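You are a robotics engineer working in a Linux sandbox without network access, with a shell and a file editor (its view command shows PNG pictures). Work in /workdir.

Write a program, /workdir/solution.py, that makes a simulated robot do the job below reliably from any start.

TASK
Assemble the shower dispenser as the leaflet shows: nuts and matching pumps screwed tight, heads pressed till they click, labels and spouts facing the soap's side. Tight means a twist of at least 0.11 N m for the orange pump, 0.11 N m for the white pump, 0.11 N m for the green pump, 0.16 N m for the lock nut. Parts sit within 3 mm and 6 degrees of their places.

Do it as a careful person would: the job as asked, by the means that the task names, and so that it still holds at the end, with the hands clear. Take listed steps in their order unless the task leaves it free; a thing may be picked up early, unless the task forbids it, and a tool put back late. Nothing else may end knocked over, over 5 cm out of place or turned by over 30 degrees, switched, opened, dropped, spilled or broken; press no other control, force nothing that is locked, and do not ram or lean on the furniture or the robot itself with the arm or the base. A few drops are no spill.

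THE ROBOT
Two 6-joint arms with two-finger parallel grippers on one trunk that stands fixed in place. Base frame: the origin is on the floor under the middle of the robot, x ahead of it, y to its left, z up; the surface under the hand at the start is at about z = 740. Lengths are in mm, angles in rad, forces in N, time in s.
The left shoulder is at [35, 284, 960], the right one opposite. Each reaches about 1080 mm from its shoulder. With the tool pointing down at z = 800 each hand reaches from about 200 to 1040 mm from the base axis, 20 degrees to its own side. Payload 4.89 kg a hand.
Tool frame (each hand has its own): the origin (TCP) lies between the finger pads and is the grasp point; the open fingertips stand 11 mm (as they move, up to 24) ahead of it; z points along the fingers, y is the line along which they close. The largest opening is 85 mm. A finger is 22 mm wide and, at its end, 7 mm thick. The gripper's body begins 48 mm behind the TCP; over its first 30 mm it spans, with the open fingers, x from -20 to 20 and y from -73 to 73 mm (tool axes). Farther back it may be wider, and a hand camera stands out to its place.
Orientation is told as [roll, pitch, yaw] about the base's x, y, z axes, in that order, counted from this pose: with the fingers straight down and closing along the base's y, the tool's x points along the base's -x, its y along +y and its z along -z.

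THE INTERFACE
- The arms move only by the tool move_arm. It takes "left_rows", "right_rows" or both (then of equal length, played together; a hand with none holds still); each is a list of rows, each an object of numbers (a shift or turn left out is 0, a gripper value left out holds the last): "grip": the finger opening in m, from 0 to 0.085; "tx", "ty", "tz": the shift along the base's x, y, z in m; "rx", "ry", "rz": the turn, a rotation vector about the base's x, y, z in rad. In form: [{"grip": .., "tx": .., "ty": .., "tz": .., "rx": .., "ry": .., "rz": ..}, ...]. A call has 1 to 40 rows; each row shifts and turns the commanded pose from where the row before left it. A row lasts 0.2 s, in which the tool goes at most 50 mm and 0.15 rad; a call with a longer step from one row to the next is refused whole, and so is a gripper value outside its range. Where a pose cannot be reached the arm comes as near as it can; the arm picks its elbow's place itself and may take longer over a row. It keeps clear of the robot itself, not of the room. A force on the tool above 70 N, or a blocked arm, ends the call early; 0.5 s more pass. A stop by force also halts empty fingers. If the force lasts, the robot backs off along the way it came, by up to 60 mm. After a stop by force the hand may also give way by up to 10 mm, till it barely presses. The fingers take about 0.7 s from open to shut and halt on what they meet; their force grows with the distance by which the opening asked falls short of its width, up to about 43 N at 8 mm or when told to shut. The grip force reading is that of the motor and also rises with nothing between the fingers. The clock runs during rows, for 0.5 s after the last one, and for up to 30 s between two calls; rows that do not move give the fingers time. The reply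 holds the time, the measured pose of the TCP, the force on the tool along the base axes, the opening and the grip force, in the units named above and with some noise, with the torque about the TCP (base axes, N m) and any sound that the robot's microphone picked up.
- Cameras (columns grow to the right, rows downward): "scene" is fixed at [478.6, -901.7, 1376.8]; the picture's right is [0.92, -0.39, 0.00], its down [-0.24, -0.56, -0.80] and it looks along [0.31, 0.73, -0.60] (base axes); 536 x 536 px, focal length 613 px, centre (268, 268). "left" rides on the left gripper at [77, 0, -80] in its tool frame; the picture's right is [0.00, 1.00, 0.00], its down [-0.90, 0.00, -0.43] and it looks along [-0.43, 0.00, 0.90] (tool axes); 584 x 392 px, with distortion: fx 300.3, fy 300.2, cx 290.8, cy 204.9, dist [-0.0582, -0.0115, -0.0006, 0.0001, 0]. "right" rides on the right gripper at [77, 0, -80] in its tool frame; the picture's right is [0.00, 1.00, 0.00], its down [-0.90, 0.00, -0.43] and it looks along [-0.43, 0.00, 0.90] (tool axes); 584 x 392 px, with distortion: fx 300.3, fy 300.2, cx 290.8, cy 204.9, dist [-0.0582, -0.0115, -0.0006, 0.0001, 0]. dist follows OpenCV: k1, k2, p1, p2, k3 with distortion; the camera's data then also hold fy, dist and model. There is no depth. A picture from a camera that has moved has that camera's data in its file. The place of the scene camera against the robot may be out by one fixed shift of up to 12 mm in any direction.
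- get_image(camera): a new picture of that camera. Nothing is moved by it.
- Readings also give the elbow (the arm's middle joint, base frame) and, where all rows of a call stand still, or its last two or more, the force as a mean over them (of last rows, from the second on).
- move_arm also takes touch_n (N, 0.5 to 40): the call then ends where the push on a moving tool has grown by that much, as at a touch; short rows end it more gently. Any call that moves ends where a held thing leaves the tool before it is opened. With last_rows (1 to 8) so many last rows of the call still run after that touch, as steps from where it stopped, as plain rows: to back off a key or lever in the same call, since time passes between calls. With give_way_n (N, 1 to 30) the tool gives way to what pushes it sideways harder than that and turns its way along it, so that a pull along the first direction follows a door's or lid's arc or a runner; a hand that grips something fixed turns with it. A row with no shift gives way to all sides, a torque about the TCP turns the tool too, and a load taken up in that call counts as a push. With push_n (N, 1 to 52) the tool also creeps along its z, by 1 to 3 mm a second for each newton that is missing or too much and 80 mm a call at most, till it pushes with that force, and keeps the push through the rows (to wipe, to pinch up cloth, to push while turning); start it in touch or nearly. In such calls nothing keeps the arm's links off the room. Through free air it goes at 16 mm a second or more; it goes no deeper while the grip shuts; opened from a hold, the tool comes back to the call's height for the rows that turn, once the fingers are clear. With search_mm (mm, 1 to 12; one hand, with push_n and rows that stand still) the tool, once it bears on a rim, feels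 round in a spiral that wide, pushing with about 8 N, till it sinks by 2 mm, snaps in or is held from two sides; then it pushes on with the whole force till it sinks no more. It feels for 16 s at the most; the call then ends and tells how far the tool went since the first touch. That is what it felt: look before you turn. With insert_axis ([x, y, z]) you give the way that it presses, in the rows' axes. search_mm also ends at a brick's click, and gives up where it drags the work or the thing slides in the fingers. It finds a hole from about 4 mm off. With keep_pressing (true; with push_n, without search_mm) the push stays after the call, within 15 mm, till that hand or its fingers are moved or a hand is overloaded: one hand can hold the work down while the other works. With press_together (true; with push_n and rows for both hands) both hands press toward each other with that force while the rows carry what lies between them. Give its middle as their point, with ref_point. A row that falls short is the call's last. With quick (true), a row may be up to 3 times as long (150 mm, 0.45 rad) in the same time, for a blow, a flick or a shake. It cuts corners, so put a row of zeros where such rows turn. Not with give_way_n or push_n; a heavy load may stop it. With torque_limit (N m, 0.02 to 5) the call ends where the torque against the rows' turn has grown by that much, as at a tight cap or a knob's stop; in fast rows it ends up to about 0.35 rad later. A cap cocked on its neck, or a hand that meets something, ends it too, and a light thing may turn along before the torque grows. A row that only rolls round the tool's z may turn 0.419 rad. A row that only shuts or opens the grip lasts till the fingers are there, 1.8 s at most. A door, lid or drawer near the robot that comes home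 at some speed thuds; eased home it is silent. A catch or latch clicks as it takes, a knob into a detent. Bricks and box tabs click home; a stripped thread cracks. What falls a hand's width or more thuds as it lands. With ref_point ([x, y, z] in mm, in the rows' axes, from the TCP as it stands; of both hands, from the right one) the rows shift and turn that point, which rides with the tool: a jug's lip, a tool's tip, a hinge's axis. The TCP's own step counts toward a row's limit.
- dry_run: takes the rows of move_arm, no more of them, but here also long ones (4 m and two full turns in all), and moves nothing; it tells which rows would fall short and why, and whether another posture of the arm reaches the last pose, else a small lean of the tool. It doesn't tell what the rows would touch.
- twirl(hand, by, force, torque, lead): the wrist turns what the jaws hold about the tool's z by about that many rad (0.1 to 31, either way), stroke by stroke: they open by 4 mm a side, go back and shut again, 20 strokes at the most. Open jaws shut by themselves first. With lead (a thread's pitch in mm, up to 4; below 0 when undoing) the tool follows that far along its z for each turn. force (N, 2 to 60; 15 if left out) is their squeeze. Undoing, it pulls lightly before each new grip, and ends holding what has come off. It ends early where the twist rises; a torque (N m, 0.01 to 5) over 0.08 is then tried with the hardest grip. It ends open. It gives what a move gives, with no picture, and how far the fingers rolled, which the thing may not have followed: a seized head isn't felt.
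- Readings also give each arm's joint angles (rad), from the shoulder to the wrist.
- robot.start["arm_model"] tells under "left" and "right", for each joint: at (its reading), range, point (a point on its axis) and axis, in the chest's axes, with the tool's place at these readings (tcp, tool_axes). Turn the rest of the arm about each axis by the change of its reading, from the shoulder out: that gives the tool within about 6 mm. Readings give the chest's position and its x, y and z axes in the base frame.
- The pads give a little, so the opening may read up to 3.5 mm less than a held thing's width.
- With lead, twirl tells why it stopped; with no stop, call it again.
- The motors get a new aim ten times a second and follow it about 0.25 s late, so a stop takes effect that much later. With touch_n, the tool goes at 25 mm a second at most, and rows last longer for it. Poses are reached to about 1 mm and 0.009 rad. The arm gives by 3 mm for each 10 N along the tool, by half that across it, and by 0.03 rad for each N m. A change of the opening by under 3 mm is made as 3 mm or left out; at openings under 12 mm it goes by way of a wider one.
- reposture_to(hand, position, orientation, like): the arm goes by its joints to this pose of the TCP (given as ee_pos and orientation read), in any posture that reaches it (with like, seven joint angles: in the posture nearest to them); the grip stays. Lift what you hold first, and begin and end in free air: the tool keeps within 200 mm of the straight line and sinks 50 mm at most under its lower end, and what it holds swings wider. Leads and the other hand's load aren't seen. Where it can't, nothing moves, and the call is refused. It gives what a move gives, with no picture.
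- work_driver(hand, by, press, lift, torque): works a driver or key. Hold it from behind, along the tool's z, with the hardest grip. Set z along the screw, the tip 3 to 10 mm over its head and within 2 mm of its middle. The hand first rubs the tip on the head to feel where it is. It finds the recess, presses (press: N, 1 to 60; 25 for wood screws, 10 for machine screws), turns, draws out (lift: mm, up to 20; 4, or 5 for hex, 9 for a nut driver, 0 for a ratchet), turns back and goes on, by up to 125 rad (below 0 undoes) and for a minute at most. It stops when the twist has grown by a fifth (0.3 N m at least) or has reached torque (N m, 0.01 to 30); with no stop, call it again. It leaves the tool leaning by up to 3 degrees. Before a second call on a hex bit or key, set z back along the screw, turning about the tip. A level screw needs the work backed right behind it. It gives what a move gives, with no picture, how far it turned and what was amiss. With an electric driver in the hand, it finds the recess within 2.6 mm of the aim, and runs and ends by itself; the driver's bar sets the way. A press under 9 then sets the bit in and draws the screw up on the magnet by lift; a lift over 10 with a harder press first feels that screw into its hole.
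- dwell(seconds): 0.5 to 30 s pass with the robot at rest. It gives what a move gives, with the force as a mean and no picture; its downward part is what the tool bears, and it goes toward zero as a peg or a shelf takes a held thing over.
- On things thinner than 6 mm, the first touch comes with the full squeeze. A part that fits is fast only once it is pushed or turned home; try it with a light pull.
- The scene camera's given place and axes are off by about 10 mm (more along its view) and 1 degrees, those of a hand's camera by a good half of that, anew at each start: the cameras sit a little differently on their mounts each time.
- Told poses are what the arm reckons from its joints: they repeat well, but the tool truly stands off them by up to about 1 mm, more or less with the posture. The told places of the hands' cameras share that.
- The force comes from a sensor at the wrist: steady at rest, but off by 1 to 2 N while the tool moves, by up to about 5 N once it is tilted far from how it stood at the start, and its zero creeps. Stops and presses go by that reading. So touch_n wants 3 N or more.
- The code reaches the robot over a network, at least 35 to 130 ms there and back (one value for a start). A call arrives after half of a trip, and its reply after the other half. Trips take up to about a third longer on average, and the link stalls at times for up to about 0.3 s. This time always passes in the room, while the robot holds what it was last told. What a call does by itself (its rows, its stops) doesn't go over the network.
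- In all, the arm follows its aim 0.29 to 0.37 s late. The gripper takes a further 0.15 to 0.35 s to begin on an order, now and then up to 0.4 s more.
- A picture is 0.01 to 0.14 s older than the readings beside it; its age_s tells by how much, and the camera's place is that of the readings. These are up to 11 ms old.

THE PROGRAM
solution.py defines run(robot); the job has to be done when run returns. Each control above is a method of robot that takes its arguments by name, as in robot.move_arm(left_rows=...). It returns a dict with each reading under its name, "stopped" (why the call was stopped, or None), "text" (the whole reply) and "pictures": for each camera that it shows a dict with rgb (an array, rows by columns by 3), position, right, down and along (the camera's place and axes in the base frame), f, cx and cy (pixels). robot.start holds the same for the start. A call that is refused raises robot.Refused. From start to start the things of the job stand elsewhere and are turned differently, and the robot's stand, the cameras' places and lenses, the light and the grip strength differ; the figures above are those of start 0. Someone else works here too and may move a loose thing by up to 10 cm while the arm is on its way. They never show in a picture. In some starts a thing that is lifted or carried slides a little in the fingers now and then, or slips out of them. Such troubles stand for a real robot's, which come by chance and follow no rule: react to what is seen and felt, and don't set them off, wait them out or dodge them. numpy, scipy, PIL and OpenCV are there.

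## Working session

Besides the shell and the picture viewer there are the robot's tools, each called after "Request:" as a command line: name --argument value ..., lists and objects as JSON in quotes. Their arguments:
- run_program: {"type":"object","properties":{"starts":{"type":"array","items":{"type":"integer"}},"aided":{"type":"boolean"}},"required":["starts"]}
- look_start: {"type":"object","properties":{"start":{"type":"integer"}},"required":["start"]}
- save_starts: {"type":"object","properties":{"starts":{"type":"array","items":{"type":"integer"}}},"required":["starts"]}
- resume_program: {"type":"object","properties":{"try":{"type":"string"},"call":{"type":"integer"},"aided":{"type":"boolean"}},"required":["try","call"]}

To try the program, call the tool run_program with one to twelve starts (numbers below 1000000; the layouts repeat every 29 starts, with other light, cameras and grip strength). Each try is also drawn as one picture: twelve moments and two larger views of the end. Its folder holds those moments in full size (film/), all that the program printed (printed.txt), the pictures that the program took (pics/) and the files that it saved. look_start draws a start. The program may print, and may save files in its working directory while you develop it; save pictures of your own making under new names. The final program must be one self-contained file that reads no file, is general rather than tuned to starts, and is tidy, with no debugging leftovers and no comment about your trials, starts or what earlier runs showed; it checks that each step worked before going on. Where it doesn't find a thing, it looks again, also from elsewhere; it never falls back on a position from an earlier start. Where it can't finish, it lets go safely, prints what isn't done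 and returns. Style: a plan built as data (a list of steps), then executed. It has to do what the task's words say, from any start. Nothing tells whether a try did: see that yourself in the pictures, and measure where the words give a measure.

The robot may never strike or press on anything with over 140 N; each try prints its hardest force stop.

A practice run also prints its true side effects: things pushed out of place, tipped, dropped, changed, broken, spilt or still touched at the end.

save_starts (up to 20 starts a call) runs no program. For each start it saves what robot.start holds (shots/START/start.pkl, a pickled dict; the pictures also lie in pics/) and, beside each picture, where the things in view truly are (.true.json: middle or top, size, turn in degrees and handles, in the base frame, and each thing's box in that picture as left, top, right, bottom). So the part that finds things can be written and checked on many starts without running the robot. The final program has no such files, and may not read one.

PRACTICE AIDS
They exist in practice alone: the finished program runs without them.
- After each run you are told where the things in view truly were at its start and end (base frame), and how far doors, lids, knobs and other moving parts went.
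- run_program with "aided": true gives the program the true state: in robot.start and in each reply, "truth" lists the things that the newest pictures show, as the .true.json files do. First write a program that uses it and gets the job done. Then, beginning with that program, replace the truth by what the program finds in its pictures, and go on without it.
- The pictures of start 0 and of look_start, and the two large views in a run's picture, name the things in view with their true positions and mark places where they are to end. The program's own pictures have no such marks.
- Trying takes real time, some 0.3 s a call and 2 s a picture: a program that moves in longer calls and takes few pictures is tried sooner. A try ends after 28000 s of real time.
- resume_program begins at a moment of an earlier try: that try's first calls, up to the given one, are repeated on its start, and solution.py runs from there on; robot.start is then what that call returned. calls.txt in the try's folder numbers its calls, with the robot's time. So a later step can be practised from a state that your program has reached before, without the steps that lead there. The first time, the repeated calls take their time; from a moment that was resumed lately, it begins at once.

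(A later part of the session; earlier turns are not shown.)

```bash
cd /workdir; cat src/h_hand.py src/i_plan.py
```

```text
# ---------------------------------------------------------------- the hands

CAMERA = np.array([77.0, 0.0, -80.0])  # in the tool frame


def gripper_spheres(opening):
    """Spheres (x, y, z, radius) in the tool frame that cover fingers, knuckles, body and camera."""
    inner, tip = opening / 2, fingertip(opening)
    half = [(x * (0.85 if z < 5 else 1), inner + 3.5, tip - z, 3.6)
            for x in (-7.5, -2.5, 2.5, 7.5) for z in (3.6, 8.5, 15, 22, 29, 36)]
    half += [(0, inner + 7, tip - 14, 7), (0, inner + 8, tip - 24, 8), (0, inner + 10, tip - 34, 10),
             (0, inner + 14, tip - 46, 17), (0, 45 + inner / 4, -64, 23), (0, 26, -68, 23), (0, 44, -90, 25)]
    middle = [(0, 0, -69, 22), (0, 0, -105, 44), (0, 0, -135, 44), (-42, 0, -104, 27), (-42, 0, -128, 27),
              (85, 0, -92, 30), (58, 0, -112, 20)]
    return np.array(half + [(x, -y, z, r) for x, y, z, r in half] + middle)


class Link:
    """The robot, with the newest value of each of its readings."""

    def __init__(self, robot):
        self.robot, self.readings = robot, dict(robot.start)

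    def call(self, control, **arguments):
        try:
            reply = getattr(self.robot, control)(**arguments)
        except self.robot.Refused as refusal:
            raise Failed(f"{control} was refused: {refusal}") from refusal
        self.readings.update(reply)
        return reply


class Load:
    """A thing in the fingers."""

    def __init__(self, thing, grasp, hold, view):
        self.thing, self.grasp = thing, grasp
        self.origin = thing.pose if thing.seat is None else None  # where it lay on the table
        self.hold = self.first_hold = hold  # its pose in the tool frame
        self.first_seen = self.seen(view, hold)[0]
        self.slid = False

    def seen(self, view, guess):
        """The pose in the tool frame at which the thing shows, and how well."""
        kind, frame = self.thing.kind, view.tool @ shift(z=fingertip(view.opening) - 6)
        pose, share = fit_edges(kind.shape, view.tool @ guess, [view], (2, 0.3, 2, 0.005, 0.05, kind.swivel), (), frame)
        return inverse(view.tool) @ pose, share

    def follow(self, view):
        """Notes a slide in the fingers, by comparing the thing with how it showed at first."""
        guess = view.tool @ self.hold @ inverse(self.first_hold) @ self.first_seen
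        fits = {sag: self.seen(view, inverse(view.tool) @ shift(z=-sag) @ guess) for sag in range(0, 25, 6)}
        seen, share = fits[max(fits, key=lambda sag: fits[sag][1] - 0.15 * bool(sag))]
        apart = edges_apart(view, self.thing.kind.shape, view.tool @ self.first_seen, view.tool @ seen)
        self.slid = apart > 1.0 or share < 0.45
        note("  seen", self.thing.kind.name, (seen - self.first_seen)[:3, 3].round(2), rotation_between(self.first_seen, seen).round(3), round(share, 2), "apart", round(apart, 2), "SLID" * bool(self.slid))
        self.hold = seen @ inverse(self.first_seen) @ self.first_hold if self.slid else self.first_hold


class Hand:
    def __init__(self, link, name):
        self.link, self.name = link, name
        self.side = 1 if name == "left" else -1
        self.arm = Kinematics(link.readings["arm_model"][name], np.array(link.readings["chest position"]))
        self.mount = np.eye(4)  # the error of the camera's told place on the hand
        self.aim = self.pose  # the commanded pose, from which rows count
        self.load = None
        self.snags = []  # poses at which the arm met something

    @property
    def pose(self):
        pose = shift(*self.link.readings[self.name + "_ee_pos"])
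        angles = self.link.readings[self.name + "_orientation"]
        pose[:3, :3] = Rotation.from_euler("xyz", angles).as_matrix() @ DOWN[:3, :3]
        return pose

    @property
    def opening(self):
        return float(np.clip(self.link.readings[self.name + "_gripper_width"], 0, 86))

    @property
    def force(self):
        return np.array(self.link.readings[self.name + "_wrist_force"])

    def spheres(self, poses, opening):
        """Spheres that cover hand and arm at each of these poses, and which poses are within reach."""
        poses = np.asarray(poses).reshape(-1, 4, 4)
        joints, fine = self.arm.joints(poses)
        centres, radii = self.arm.bulk(joints)
        arm = np.concatenate([centres, np.broadcast_to(radii[:, None] + 8, (*centres.shape[:2], 1))], 2)
        return np.concatenate([carry_spheres(poses, gripper_spheres(opening)), arm], 1), fine

    def rows(self, rows, **options):
        """Plays these rows and returns the last reply, which tells if they were stopped."""
        for first in range(0, len(rows), 40):
            reply = self.link.call("move_arm", **{self.name + "_rows": rows[first:first + 40]}, **options)
            if reply["stopped"]:
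                break
        astray = distance(self.aim, self.pose) > 3 or np.linalg.norm(rotation_between(self.aim, self.pose)) > 0.03
        if reply["stopped"] or astray:
            self.aim = self.pose
        load = self.load
        if load and ("left the tool" in str(reply["stopped"]) or self.opening < load.grasp.width - 7):
            load.thing.last, self.load = self.pose @ load.hold, None
            raise Failed(f"the {load.thing.kind.name} slipped out of the fingers")
        return reply

    def follow(self, poses, grip=None, rest=2, **options):
        """Goes through these poses, a row each, and stays for `rest` rows."""
        rows = []
        for pose in poses:
            step = np.r_[(pose - self.aim)[:3, 3] / 1000, rotation_between(self.aim, pose)]
            rows.append(dict(zip(("tx", "ty", "tz", "rx", "ry", "rz"), step.tolist())))
            self.aim = pose
        rows += [{"tz": 0.0}] * rest
        if grip is not None:
            rows[0] = {**rows[0], "grip": grip / 1000}
        return self.rows(rows, **options)

    def move(self, poses, grip=None, rest=2):
        """Goes through these poses in free air."""
        reply = self.follow(poses, grip, rest)
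        if reply["stopped"]:
            self.snags.append(self.pose)
            raise Failed(reply["stopped"])
        self.aim = between(self.aim, self.pose, 0.3)

    def feel(self, goal, force, step=5.0):
        """Goes straight toward the goal till something pushes back with that force. Tells if something did."""
        start = self.aim
        reply = self.follow(line(start, goal, step), rest=0, touch_n=force)
        if reply["stopped"] and "row's line" in reply["stopped"]:
            way = (goal - start)[:3, 3]
            self.aim = between(start, goal, (self.pose - start)[:3, 3] @ way / (way @ way))
        note("feel", reply["stopped"] and reply["stopped"][:60], (self.pose - goal)[:3, 3].round(2), self.force)
        return bool(reply["stopped"])

    def search(self, force, width):
        """Feels round for an opening below the held thing and presses it in."""
        reply = self.rows([{"tz": 0.0}] * 3, push_n=force, search_mm=width, insert_axis=[0, 0, -1])
        note("search", [v for k, v in reply.items() if "first touch" in k], (reply["stopped"] or "")[30:70], self.force)
        self.aim = self.pose

    def twirl(self, by, torque, lead):
        """Screws what is between the fingers down. Returns why that stopped early, or None."""
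        reply = self.link.call("twirl", hand=self.name, by=by, force=15, torque=torque, lead=lead)
        self.aim = self.pose
        return reply["stopped"]

    def roll(self, angle, torque):
        """Rolls the tool till it meets this torque."""
        self.follow(line(self.aim, self.aim @ turn(z=angle), angle=0.02), torque_limit=torque)

    def grip(self, opening):
        return self.rows([{"grip": min(opening, OPEN) / 1000}])

    def click(self):
        """Pushes harder and harder, unless the fingers slide. Tells if something snapped in."""
        start = self.pose
        for force in (15, 25, 35, 45, 52):
            heard = str(self.rows([{"tz": 0.0}] * 4, push_n=force).get("heard"))
            note("push", force, self.pose[:3, 3], round(distance(start, self.pose), 1), self.force, heard)
            self.aim = self.pose
            if "snap" in heard or distance(start, self.pose) > 7:
                break
        return "snap" in heard

    def look(self):
        """A new view. A thing in the fingers is measured in it and then masked out."""
        picture = self.link.call("get_image", camera=self.name)["pictures"][self.name]
        view = View(picture, self.pose, self.opening, self.mount)
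        if self.load:
            self.load.follow(view)
            view.free &= ~view.cover(self.load.thing.kind.shape.solids, view.tool @ self.load.hold)
        return view


# ---------------------------------------------------------------- choosing paths and grasps

STANDOFF = 65.0  # from how far the fingers go straight at a thing
RISE = 25.0  # how far a thing is lifted straight up


def route(world, hand, goal, opening=0.0, room=-1.0):
    """The lowest clear path to the goal: up, across and down. None if there is none, or too little room there."""
    start, arm, load = hand.aim, hand.arm, hand.load

    def gaps(poses):
        spheres, fine = hand.spheres(poses, max(opening, hand.opening))
        if load:
            spheres = np.concatenate([spheres, carry_spheres(poses @ load.hold, load.thing.kind.shape.spheres)], 1)
        return np.where(fine, np.minimum(world.gaps(spheres), heights(spheres)), -np.inf)

    def climb(pose, level):
        return [arm.within_reach(step) for step in line(pose, shift(z=max(level - pose[2, 3], 0)) @ pose, 15)]

    ends = gaps(np.array([arm.within_reach(start), goal]))
    if ends[1] < room:
        return None
    least_up, least_down = np.minimum(ends - 1, 3)
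    sideways = [turn(z=angle)[:3, 0] * 50 for angle in np.radians(range(0, 360, 45))]
    for aside in [np.zeros(3), -50 * start[:3, 2], *sideways]:
        out = line(start, shift(*aside) @ start, 10) if aside.any() else [arm.within_reach(start)]
        for rise in (0, 30, 60, 90, 120, 160, 200, 260):
            level = min(start[2, 3], goal[2, 3]) + rise
            up, down = out + climb(out[-1], level), [goal] + climb(goal, level)
            across = arm.sweep(up[-1], down[-1])
            if (gaps(np.array(up[-1:] + across)).min() > 18 and gaps(np.array(up)).min() > least_up
                    and gaps(np.array(down)).min() > least_down):
                return up + up[-1:] + across + down[::-1]
    return None


def tool_pose(x, y, z, yaw=0.0, pitch=0.0):
    return shift(x, y, z) @ turn(z=yaw) @ turn(y=pitch) @ DOWN


def vantages(world, point, outward):
    """Poses of the tool from which its camera sees the point on a face that looks this way, the best first."""
    found = []
    for away, yaw, pitch in itertools.product((210, 290), np.radians(range(0, 360, 30)), (-0.3, 0, 0.3, 0.6)):
        camera = tool_pose(*point, yaw, pitch) @ shift(*-away * unit([-0.35, 0, 0.94]))
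        facing = unit(camera[:3, 3] - point) @ outward
        if facing > 0.3 and unhidden(camera[:3, 3], np.array([point]), world.bodies())[0]:
            found.append((away / 500 + abs(facing - 0.65), camera @ shift(*-CAMERA)))
    return [pose for _, pose in sorted(found, key=lambda pair: pair[0])]


@dataclass(eq=False)
class Way:
    """Which hand takes a thing how, and to which pose."""
    hand: Hand
    grasp: Grasp
    goal: np.ndarray


def possible(costs):
    return bool(np.isfinite(costs).any())


def cheapest(hands, thing, costs, poses):
    """The way that costs least, or None."""
    pose, hand, grasp = np.unravel_index(costs.argmin(), costs.shape)
    return Way(hands[hand], thing.kind.grasps[grasp], poses[pose]) if possible(costs) else None


def tilts_of(poses):
    return np.arccos(np.clip(-poses[..., 2, 2], -1, 1))


def alike(kind, pose):
    return np.array([pose @ turn(z=2 * np.pi * step / kind.turns) for step in range(kind.turns)])


def grasp_costs(world, hands, thing, poses, rise, least_room, most_tilt, wanted=True):
    """What it costs to hold the thing, by pose, hand and grasp; infinite where it can't be done.

    The hand needs room to come straight at the thing, to close or open, and to rise with it.
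    """
    grasps = thing.kind.grasps
    tools = np.array(poses)[:, None] @ np.array([grasp.pose for grasp in grasps])
    widths = np.array([grasp.width for grasp in grasps])
    costs = np.full((len(poses), len(hands), len(grasps)), np.inf)
    wanted = np.broadcast_to(wanted, costs.shape)
    for (number, hand), sample in itertools.product(enumerate(hands), {g.width: g for g in grasps}.values()):
        chosen = wanted[:, number] & (widths == sample.width) & (tilts_of(tools) < most_tilt)
        chosen &= abs(tools[..., 2, 1]) < 0.6
        room = np.full(chosen.shape, np.inf)
        stations = [(shift(z=up) @ tools, sample.width) for up in (0, rise, rise / 2)]
        stations += [(tools @ shift(z=-back), sample.wide) for back in np.linspace(0, STANDOFF, 4)]
        for station, opening in stations:
            if chosen.any():
                spheres, fine = hand.spheres(station[chosen], opening)
                fine &= heights(spheres) > 1.2
                gaps = np.full(len(fine), -1.0)
                gaps[fine] = world.gaps(spheres[fine], thing)
                room[chosen] = np.minimum(room[chosen], gaps)
                chosen &= room > least_room
        roll = hand.arm.joints(tools[chosen])[0][:, 5]
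        costs[:, number][chosen] = tilts_of(tools[chosen]) ** 2 + 0.01 * roll ** 2 + 2 / (0.5 + room[chosen])
    for number, hand in enumerate(hands):
        for snag in hand.snags:
            apart = np.linalg.norm((tools - snag)[..., :3, 2:], axis=-2)
            costs[:, number] += 5 * (apart < (0.15, 150)).all(-1)
    return costs + [grasp.cost for grasp in grasps]


def taking_costs(world, hands, thing):
    """The costs of taking the thing from where it lies. Nothing may lie over it."""
    lifted = np.array([shift(z=up) @ thing.pose for up in np.linspace(0, RISE, 6)])
    gaps = world.gaps(carry_spheres(lifted, thing.kind.shape.spheres), thing)
    free = thing.seat is not None or gaps.min() > min(gaps[0] - 2.5, 3)
    return grasp_costs(world, hands, thing, [thing.pose], RISE, 0.3, 1.1, free)


def seating_costs(world, hands, thing, seat):
    """The costs of setting the thing on each of the poses that are as good as this seat."""
    kind = thing.kind
    poses = shift(z=kind.perch + kind.drop) @ alike(kind, seat)
    return grasp_costs(world, hands, thing, poses, kind.entry, 0.3, kind.lean, [grasp.seats for grasp in kind.grasps])


def upright_way(world, hands, thing):
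    """The best way to hold a mounted thing along its axis."""
    poses = alike(thing.kind, thing.pose)
    return cheapest(hands, thing, grasp_costs(world, hands, thing, poses, 0, 0.3, 0.02), poses)


def free_spots(world, hands, thing):
    """Places on the table with room round them, those first that both hands reach with ease."""
    hull = ConvexHull(world.table)
    axes = [np.arange(low, high, 20) for low, high in zip(hull.min_bound, hull.max_bound)]
    spots = np.stack(np.meshgrid(*axes), -1).reshape(-1, 2)
    spots = spots[(spots @ hull.equations[:, :2].T + hull.equations[:, 2]).max(1) < -25]
    radius = thing.kind.shape.high[1] + 20
    room = world.gaps(np.array([[(x, y, TABLE + z, radius) for z in (10, 60)] for x, y in spots]), thing)
    reach = np.max([np.linalg.norm(spots - hand.arm.base[:2], axis=1) for hand in hands], 0)
    chosen = []
    for spot in spots[room > 0][np.argsort((reach - 4 * room)[room > 0])]:
        if all(np.linalg.norm(spot - other) > 35 for other in chosen):
            chosen.append(spot)
    return chosen[:30]


def resting_poses(world, hands, thing, rest):
    """For each free place, the poses in which the thing can lie so there. The bar's first rest is on its stand."""
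    kind, stands = thing.kind, world.named("bar rest")
    if kind.name == "bar" and rest is kind.rests[0]:
        places = [alike(kind, stand.pose @ rest) for stand in stands
                  if thing.pose is None or distance(thing.pose, stand.pose @ rest) > 10]
    else:
        turned = np.array([turn(z=np.radians(yaw)) @ rest @ turn(z=np.radians(roll))
                           for yaw in range(0, 360, 30) for roll in (QUARTERS if kind.labelled and rest[2, 3] else (0,))])
        places, stands = [shift(*spot, TABLE) @ turned for spot in free_spots(world, hands, thing)], []
    places = (poses[world.gaps(carry_spheres(poses, kind.shape.spheres), thing, *stands) > (4 if stands else 15)]
              for poses in places)
    return (poses for poses in places if len(poses))


def stopover(world, hands, thing, taking, onward=None):
    """A way to a free place from which the thing can be taken on.

    `taking` and `onward` are the costs of each hand and grasp before and after the stopover.
    What can't be stood up at once is laid down so that it can be stood up from there.
    """
    onward = np.zeros(taking.shape) if onward is None else onward
    for rest in thing.kind.rests if possible(taking) else ():
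        for poses in resting_poses(world, hands, thing, rest):
            halting = grasp_costs(world, hands, thing, poses, RISE, 4, 1.1, np.isfinite(taking) | np.isfinite(onward))
            way = cheapest(hands, thing, taking + halting + (halting + onward).min((1, 2), keepdims=True), poses)
            if way:
                return way
        onward = np.array([0 if tilts_of(grasp.pose) < 0.8 else np.inf for grasp in thing.kind.grasps])
    return None


def fewest(things, enough):
    """The first smallest set of up to two of these things that is enough, or None."""
    sets = (group for size in range(3) for group in itertools.combinations(things, size))
    return next((list(group) for group in sets if enough(group)), None)


def hinderers(world, thing, point, costs):
    """The loose things round the point that have to go for the costs to be finite; None if that won't help."""
    near = sorted((other for other in world.loose() if other is not thing and np.linalg.norm(other.middle - point) < 200),
                  key=lambda other: np.linalg.norm(other.middle - point))
    if not possible(costs(world.changed(without=near))):
        return None
    return fewest(near, lambda group: possible(costs(world.changed(without=group))))
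```

```bash
cd /workdir; cat src/c_solid.py src/d_parts.py src/e_view.py
```

```text
# ---------------------------------------------------------------- shapes

FAR = 25.0  # larger gaps are all alike


def outline(length, width, corner, z, x=0.0, y=0.0):
    """A closed rectangle with round corners, level at height z."""
    points = []
    for quarter, (sx, sy) in enumerate(((1, 1), (-1, 1), (-1, -1), (1, -1))):
        for angle in (quarter + np.linspace(0, 1, 7 if corner else 1)) * np.pi / 2:
            points.append((x + sx * (length / 2 - corner) + corner * np.cos(angle),
                           y + sy * (width / 2 - corner) + corner * np.sin(angle), z))
    return np.array(points + points[:1])


def ring(diameter, z, x=0.0, y=0.0):
    return outline(diameter, diameter, diameter / 2, z, x, y)


class Solid:
    """An upright block with round corners and, by `edge`, a rounded top and bottom."""

    def __init__(self, length, width, bottom, top, corner=0.0, edge=0.0, x=0.0, y=0.0, colour=None, traced=True,
                 blends=False):
        self.middle = np.array([x, y, (bottom + top) / 2])
        self.half = np.array([length, width, top - bottom]) / 2
        self.corner, self.colour = corner, colour
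        self.traced = traced  # its outline shows as an edge
        self.blends = blends  # it looks like the table, and things may lie on it
        layers = []
        for angle in np.linspace(0, np.pi / 2, 4 if edge else 1):
            inset, rise = edge * (1 - np.cos(angle)), edge * (1 - np.sin(angle))
            for z in (bottom + rise, top - rise):
                layers.append(outline(length - 2 * inset, width - 2 * inset, max(corner - inset, 0), z, x, y))
        self.points = np.unique(np.vstack(layers).round(4), axis=0)
        self.faces = np.unique(ConvexHull(self.points).equations.round(3), axis=0)

    def gap(self, points):
        """The signed distance of points, given in the solid's frame."""
        def outside(a, b):
            return np.hypot(a.clip(0), b.clip(0)) + np.maximum(a, b).clip(max=0)

        x, y, z = np.moveaxis(abs(points - self.middle) - self.half, -1, 0)
        return outside(outside(x + self.corner, y + self.corner) - self.corner, z)

    def samples(self):
        """Points that fill the solid evenly."""
        axes = [np.linspace(-half, half, int(half / 7) + 2) for half in self.half]
        grid = np.stack(np.meshgrid(*axes), -1).reshape(-1, 3)
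        return self.middle + grid - unit(grid * (1, 1, 0)) * self.gap(self.middle + grid).clip(0)[:, None]

    def hides(self, eye, points):
        """Which points lie behind or inside this solid as seen from the eye."""
        rays = points - eye
        radius = np.linalg.norm(self.half)
        near = np.flatnonzero(np.linalg.norm(np.cross(unit(rays), self.middle - eye), axis=1) < radius)
        hidden = np.zeros(len(points), bool)
        if len(near):
            speed = rays[near] @ self.faces[:, :3].T
            speed[abs(speed) < 1e-9] = 1e-9
            time = -(self.faces[:, :3] @ eye + self.faces[:, 3] + 0.35) / speed
            enter = np.where(speed < 0, time, 0).max(1)
            hidden[near] = enter < np.where(speed > 0, time, 1).min(1).clip(max=1)
        return hidden


def cylinder(diameter, bottom, top, **more):
    return Solid(diameter, diameter, bottom, top, corner=diameter / 2, **more)


class Shape:
    """Solids, and the curves on them that show as edges besides their outlines."""

    def __init__(self, solids, curves=()):
        self.solids, self.curves = solids, curves
        corners = np.vstack([solid.points for solid in solids])
        self.low, self.high = corners.min(0), corners.max(0)
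        self.middle = (self.low + self.high) / 2
        self.points = np.vstack([solid.samples() for solid in solids])
        self.spheres = np.pad(self.points, ((0, 0), (0, 1)))
        self.radii = np.linalg.norm(np.cross((corners - self.middle)[:, None], np.eye(3)), axis=-1).max(0)
        self.flip = shift(*solids[0].middle) @ turn(y=np.pi) @ shift(*-solids[0].middle)  # end for end
        self.colours = {colour for solid in solids for colour in (solid.colour or "").split()}

    def skin(self, count, random):
        """Points spread over the surface, counted from the middle, and the normals there."""
        hulls = [ConvexHull(solid.points) for solid in self.solids]
        corners = np.vstack([hull.points[hull.simplices] for hull in hulls]) - self.middle
        areas = np.linalg.norm(np.cross(corners[:, 1] - corners[:, 0], corners[:, 2] - corners[:, 0]), axis=1)
        chosen = np.searchsorted(np.cumsum(areas), (np.arange(count) + 0.5) / count * areas.sum())
        return (np.einsum("nk,nkj->nj", random.dirichlet(np.ones(3), count), corners[chosen]),
                np.vstack([hull.equations[:, :3] for hull in hulls])[chosen])

    def gaps(self, pose, spheres):
        """How far each sphere is from the shape at this pose; FAR where it is nowhere near."""
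        gaps = np.full(len(spheres), FAR)
        corners = carry(pose, list(itertools.product(*zip(self.low, self.high))))
        near = np.arange(len(spheres))
        for axis in (1, 0, 2):
            at, reach = spheres[near, axis], spheres[near, 3] + FAR
            near = near[(at > corners[:, axis].min() - reach) & (at < corners[:, axis].max() + reach)]
        if len(near):
            local = carry(inverse(pose), spheres[near, :3])
            gaps[near] = np.min([solid.gap(local) for solid in self.solids], 0) - spheres[near, 3]
        return gaps


# The rack's frame: x along the pockets, the tray toward -y, the origin on the table under the middle pocket.
PITCH, POST, FLOOR, TRAY = 72.0, 126.0, 6.0, -66.0
SHOULDER, BOTTLE_TOP, STUD_TOP, BAR_THICKNESS = 100.0, 126.0, 125.3, 5.0
NUT_SEAT, PUMP_SEAT, HEAD_SEAT, SOAP_SEAT = 111.0, 126.5, 143.7, 10.3
COLLAR = 14.2  # the radius of a pump's collar


def rack_shape():
    solids = [Solid(280, 66, 0, 5.5, y=2.4, colour="steel", traced=False),
              Solid(99.7, 69, 0, 5.5, y=-65.1, colour="steel", traced=False),
              Solid(280, 1.8, 5.5, 65.6, y=34.7, traced=False)]
    rim = [(140, 33.8), (140, -30.6), (49.8, -30.6), (49.8, -99.6), (0, -99.6)]
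    lip = [(12, 28.1), (38.5, 28.1), (38.5, -28.1), (12, -28.1), (12, -31.1), (41.5, -31.1), (41.5, 31.1), (12, 31.1)]
    curves = [outline(280, 1.8, 0, 65.6, y=34.7), outline(200.4, 56.4, 0, 21.1)]
    for side in (-1, 1):
        solids += [cylinder(11.5, 5.5, 106.5, x=side * POST), cylinder(5.8, 106.5, STUD_TOP, x=side * POST),
                   Solid(200.4, 3, 5.5, 21.1, y=side * 26.7, traced=False),
                   Solid(3, 62.2, 5.5, 12.1, x=side * 40, y=TRAY, traced=False)]
        curves += [np.array([(side * 140, 33.8, 65.6)] + [(side * x, y, 5.5) for x, y in rim]),
                   np.array([(side * x, TRAY + y, 12.1) for x, y in lip + lip[:1]]),
                   outline(15.6, 50.4, 0, 21.1, side * PITCH / 2)]
    for x in (-PITCH, 0, PITCH):
        curves.append(outline(50.4, 50.4, 0, 21.1, x))
        solids += [Solid(3, 50.4, 5.5, 21.1, x=x + side * 26.7, traced=False) for side in (-1, 1)]
    return Shape(solids, curves)


def bottle_shape(colour):
    """The label is on the face toward -y."""
    return Shape([Solid(47.2, 47.2, 0, SHOULDER, corner=4.5, edge=3, colour=colour + " black"),
                  cylinder(22, SHOULDER, BOTTLE_TOP)], [ring(16.5, BOTTLE_TOP), ring(22, BOTTLE_TOP)])


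def pump_shape(colour):
    """The origin is the middle of the collar, the stem points along z."""
    return Shape([cylinder(2 * COLLAR, -8.9, 8.9, edge=1, colour=colour), cylinder(13.6, 8.9, 17, colour=colour),
                  cylinder(7.5, 17, 25.7, edge=1.5, colour=colour), cylinder(10, -25, -8.9, colour="white"),
                  cylinder(5, -71, -25, colour="white")])


RACK = rack_shape()
BAR = Shape([Solid(279.5, 39.6, 0, BAR_THICKNESS, corner=8, colour="black")],
            [ring(25.3, BAR_THICKNESS, x) for x in (-PITCH, 0, PITCH)]
            + [ring(7.8, BAR_THICKNESS, x) for x in (-POST, POST)])
BAR_REST = Shape([Solid(85, 14, 0, 12)] + [Solid(11, 60, 0, 12, x=x) for x in (-37, 37)])
NUT = Shape([cylinder(23.5, 0, 14, colour="steel", traced=False)], [ring(22.8, 14), ring(6, 14)])
HEAD = Shape([cylinder(23.8, 11, 20.8, edge=1.5, colour="black"), cylinder(16.5, 0, 11, colour="black"),
              Solid(6.8, 21.6, 13.2, 20, corner=1, edge=1, y=-18.8, colour="black")])  # the spout points to -y
DISH = Shape([Solid(74.2, 53.6, 3, 16, corner=8, colour="teal"), Solid(70, 50, 0, 3, corner=6, traced=False)],
             [outline(69, 48.5, 5.5, 16)])
SOAP = Shape([Solid(60.8, 39.2, 0, 21.5, corner=5.8, edge=4, colour="pink")])
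HOLDER = Shape([Solid(189.5, 46.5, 69, 74, corner=6), Solid(189.5, 69.5, 0, 6.5, corner=2, blends=True)]
               + [Solid(7.5, 46.5, 6.5, 69, x=x) for x in (-90, 90)]
               + [cylinder(16, 72, 73.5, x=x, colour="creased", traced=False) for x in (-60, 0, 60)],
               [ring(14, 74, x) for x in (-60, 0, 60)])

# What nuts, pumps and heads go onto, each in the frame of the part when it is home.
STUD = Shape([cylinder(5.8, 0.5, 14.3)], [ring(5.8, 14.3)])
NECK = Shape([cylinder(22, -15, 5.5)], [ring(16.5, 5.5), ring(22, 5.5)])
STEM = Shape([cylinder(2 * COLLAR, -26.1, -8.3, edge=1), cylinder(13.6, -8.3, -0.2), cylinder(7.5, -0.2, 8.5, edge=1.5)])


# ---------------------------------------------------------------- pictures

EDGE_WEIGHT = 0.3  # neighbouring edge points err alike, so each counts for less than one


def fingertip(opening):
    """How far the fingertips stand ahead of the TCP at this opening."""
    return np.sqrt(57.5 ** 2 - (opening / 2 - 5.5) ** 2) - 33.0


def finger_hulls(opening):
    """Convex pieces of both fingers in the tool frame."""
    inner, tip = opening / 2, fingertip(opening)
    pieces = [[(11, inner, tip), (11, inner + 7, tip), (11, inner, tip - 38), (11, inner + 7, tip - 38)],
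              [(8, inner + 7, tip - 3), (8, inner + 14, tip - 14), (8, inner + 7, tip - 40), (8, inner + 18, tip - 40)],
              [(20, inner + 2, tip - 40), (20, inner + 18, tip - 35), (20, 76, -46), (20, 76, -80), (20, 10, -80)]]
    return [np.array([(sx * x, sy * y, z) for x, y, z in piece for sx in (1, -1)])
            for piece in pieces for sy in (1, -1)]


class View:
    """A picture from a hand camera. `mount` corrects the camera's told place on the hand."""

    def __init__(self, picture, tool, opening, mount):
        self.rgb = picture["rgb"]
        self.smooth = cv2.GaussianBlur(self.rgb.astype(np.float32), (0, 0), 0.7)
        self.size = np.array(self.rgb.shape[1::-1])
        self.focal = np.array([picture["f"], picture.get("fy", picture["f"])])
        self.centre = np.array([picture["cx"], picture["cy"]]) - 0.5
        self.lens = np.array(picture.get("dist", np.zeros(5)), float)
        self.told = shift(*picture["position"])
        axes = np.stack([picture[axis] for axis in ("right", "down", "along")], 1)
        self.told[:3, :3] = Rotation.from_matrix(axes).as_matrix()
        self.tool, self.opening = tool, opening
        self.wood = None  # the table's colour in this camera
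        self.remount(mount)

    def remount(self, mount):
        self.pose = self.told @ mount
        self.eye = self.pose[:3, 3]
        fingers = np.zeros(self.rgb.shape[:2], np.uint8)
        for hull in finger_hulls(self.opening):
            dense = (hull[:, None] + (hull[None] - hull[:, None]) * np.linspace(0, 1, 9)[:, None, None, None])
            pixels = self.project(carry(self.tool, dense.reshape(-1, 3)))
            cv2.fillConvexPoly(fingers, cv2.convexHull(pixels.round().astype(np.int32)), 1)
        self.free = cv2.dilate(fingers, np.ones((7, 7), np.uint8)) == 0
        self.free[[0, 1, -2, -1]] = self.free[:, [0, 1, -2, -1]] = False

    def cover(self, solids, pose):
        """The pixels that these solids take up, with a margin."""
        covered = np.zeros(self.free.shape, np.uint8)
        for solid in solids:
            cv2.fillConvexPoly(covered, cv2.convexHull(self.project(carry(pose, solid.points)).round().astype(np.int32)), 1)
        return cv2.dilate(covered, np.ones((5, 5), np.uint8)) > 0

    def project(self, points, pose=None):
        pose = self.pose if pose is None else pose
        local = (points - pose[:3, 3]) @ pose[:3, :3]
        flat = local[..., :2] / np.maximum(local[..., 2:], 1.0)
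        x, y = np.moveaxis(flat / np.maximum(np.linalg.norm(flat, axis=-1, keepdims=True) / 1.6, 1), -1, 0)
        k1, k2, p1, p2, k3 = self.lens
        square = x * x + y * y
        gain = 1 + square * (k1 + square * (k2 + square * k3))
        bent = np.stack([x * gain + 2 * p1 * x * y + p2 * (square + 2 * x * x),
                         y * gain + 2 * p2 * x * y + p1 * (square + 2 * y * y)], -1)
        return bent * self.focal + self.centre

    def rays(self, pixels):
        """Directions through these pixels in the camera's frame."""
        bent = ((np.asarray(pixels, float) - self.centre) / self.focal).reshape(-1, 1, 2)
        flat = cv2.undistortPoints(bent, np.eye(3), self.lens).reshape(-1, 2)
        return np.c_[flat, np.ones(len(flat))]

    def index(self, pixels):
        """Rows and columns of these pixels; those outside fall on the border, which is never free."""
        whole = np.clip(pixels.round().astype(int), 0, self.size - 1)
        return whole[..., 1], whole[..., 0]

    def contrast(self, pixels, normals, offsets, image=None):
        """How sharply the colour changes along each normal, at these offsets from each pixel."""
        image = self.smooth if image is None else image
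        along = pixels[:, None] + normals[:, None] * offsets[None, :, None]
        tangents = normals[:, None, ::-1] * (1, -1)
        change = 0
        for side, sign in itertools.product((-1, 0, 1), (-1, 1)):
            at = (along + side * tangents + sign * 0.7 * normals[:, None]).astype(np.float32)
            change = change + sign * cv2.remap(image, at, None, cv2.INTER_CUBIC, borderMode=cv2.BORDER_REPLICATE)
        return np.linalg.norm(change, axis=-1) / 4.2


def trace(view, shape, pose, spacing=3.0):
    """Points along the edges that the shape would show, and the edges' directions there."""
    curves = [carry(pose, curve) for curve in shape.curves]
    for solid in shape.solids:
        if solid.traced:
            points = carry(pose, solid.points)
            local = (points - view.eye) @ view.pose[:3, :3]
            flat = local[:, :2] / np.maximum(local[:, 2:], 1.0)
            order = cv2.convexHull(flat.astype(np.float32), returnPoints=False).ravel()
            curves.append(points[np.r_[order, order[0]]])
    points, directions = [], []
    for curve in curves:
        steps = np.diff(curve, axis=0)
        rays = unit(curve - view.eye)
        run = np.r_[0, np.cumsum(np.linalg.norm(np.diff(rays, axis=0), axis=1) * view.focal[0] + 1e-9)]
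        stations = np.arange(spacing / 2, run[-1], spacing)
        piece = np.searchsorted(run, stations) - 1
        points.append(curve[piece] + steps[piece] * ((stations - run[piece]) / np.diff(run)[piece])[:, None])
        directions.append(unit(steps[piece]))
    return np.vstack(points), np.vstack(directions)


def unhidden(eye, points, bodies):
    """Which points none of these (shape, pose) pairs hides from the eye."""
    seen = np.ones(len(points), bool)
    for shape, pose in bodies:
        back = inverse(pose)
        local_eye, local = carry(back, eye), carry(back, points)
        for solid in shape.solids:
            seen[seen] = ~solid.hides(local_eye, local[seen])
    return seen


def in_sight(view, points, bodies):
    """Which points are in the picture and hidden neither by the fingers nor by these bodies."""
    seen = view.free[view.index(view.project(points))]
    seen[seen] = unhidden(view.eye, points[seen], bodies)
    return seen


def normals_of(view, points, directions):
    tangents = unit(view.project(points + 0.2 * directions) - view.project(points - 0.2 * directions))
    return tangents[:, ::-1] * (1, -1)


def edges_apart(view, shape, pose, other):
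    """How far apart, across the line of sight, the shape's edges show at these two poses."""
    points, directions = trace(view, shape, pose)
    across = ((carry(other @ inverse(pose), points) - points) * unit(np.cross(points - view.eye, directions))).sum(1)
    seen = in_sight(view, points, [(shape, pose)])
    return float(np.sqrt(across[seen] @ across[seen] / max(seen.sum(), 1)))


def peaks_of(contrast, offsets):
    """Places and weights of the local maxima in each row; the weight is 0 elsewhere."""
    before, here, after = contrast[:, :-2], contrast[:, 1:-1], contrast[:, 2:]
    peak = (here >= before) & (here > after) & (here > 3.0)
    bend = np.minimum(before - 2 * here + after, -1e-6)
    places = offsets[1:-1] + np.clip((before - after) / (2 * bend), -0.5, 0.5) * (offsets[1] - offsets[0])
    return places, peak * here / (here + 12.0)


def best_step(slope, places, weights, offsets, so_far, search):
    """The change of pose that brings most edge points onto peaks, and the share of points that it brings there.

    `slope` tells by how many pixels each point moves for each part of the change.
    """
    rows, starts = np.arange(len(slope)), np.zeros((1, slope.shape[1]))

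    def pulls(step, width):
        return weights * np.exp(-0.5 * ((places - (slope @ step)[:, None]) / width) ** 2)

    def refined(step):
        for width in (1.3, 1.0, 1.0, 0.8, 0.7, 0.7):
            pull = pulls(step, width)
            best = pull.argmax(1)
            weighted = slope * pull[rows, best][:, None] * EDGE_WEIGHT
            step = np.linalg.solve(weighted.T @ slope + np.eye(len(step)), weighted.T @ places[rows, best] - so_far)
        return step

    if search:
        profile = ndimage.gaussian_filter1d(ndimage.maximum_filter1d(weights, 3), 1.5, mode="constant")
        tries = np.vstack([starts, np.random.default_rng(0).normal(size=(1500, slope.shape[1]))])
        some = rows[::len(rows) // 800 + 1]
        columns = ((tries @ slope[some].T - offsets[1]) * 2).round().astype(int).clip(0, profile.shape[1] - 1)
        starts = np.vstack([starts, tries[np.argsort(-profile[some, columns].sum(1))[:8]]])
    step = max(map(refined, starts),
               key=lambda step: EDGE_WEIGHT * pulls(step, 0.7).max(1).sum() - ((so_far + step) ** 2).sum() / 2)
    return step, float((pulls(step, 1.0) > 0.6 * weights.clip(0.3)).any(1).mean())


def fit_edges(shape, pose, views, spread, others=(), frame=None):
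    """Lays the shape's edges on those in the pictures.

    `spread` tells how far the pose may be off: three shifts and three turns about the axes of `frame`
    (the base's at the shape's origin if left out). Returns the pose and the share of edges that were found.
    """
    spread = np.array(spread, float)
    loose = np.flatnonzero(spread)
    frame = shift(*pose[:3, 3]) if frame is None else frame
    total = np.zeros(len(loose))
    start, share = pose, 0.0

    def moved(amounts):
        full = np.zeros(6)
        full[loose] = amounts * spread[loose]
        return frame @ shift(*full[:3]) @ turn(*full[3:]) @ inverse(frame)

    for reach, search in ((16, True), (4, False), (3, False)):
        offsets = np.arange(-reach, reach + 0.1, 0.5)
        slopes, contrasts = [], []
        for view in views:
            points, directions = trace(view, shape, pose)
            seen = in_sight(view, points, [(shape, pose), *others])
            if seen.sum() < 6:
                continue
            points, directions = points[seen], directions[seen]
            pixels, normals = view.project(points), normals_of(view, points, directions)
            slopes.append(np.stack([((view.project(carry(moved(0.01 * e), points)) - pixels) * normals).sum(1) * 100
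                                    for e in np.eye(len(loose))], 1))
            contrasts.append(view.contrast(pixels, normals, offsets))
        if not slopes:
            return pose, 0.0
        step, share = best_step(np.vstack(slopes), *peaks_of(np.vstack(contrasts), offsets), offsets, total, search)
        total += step
        pose = moved(total) @ start
    return pose, share
```

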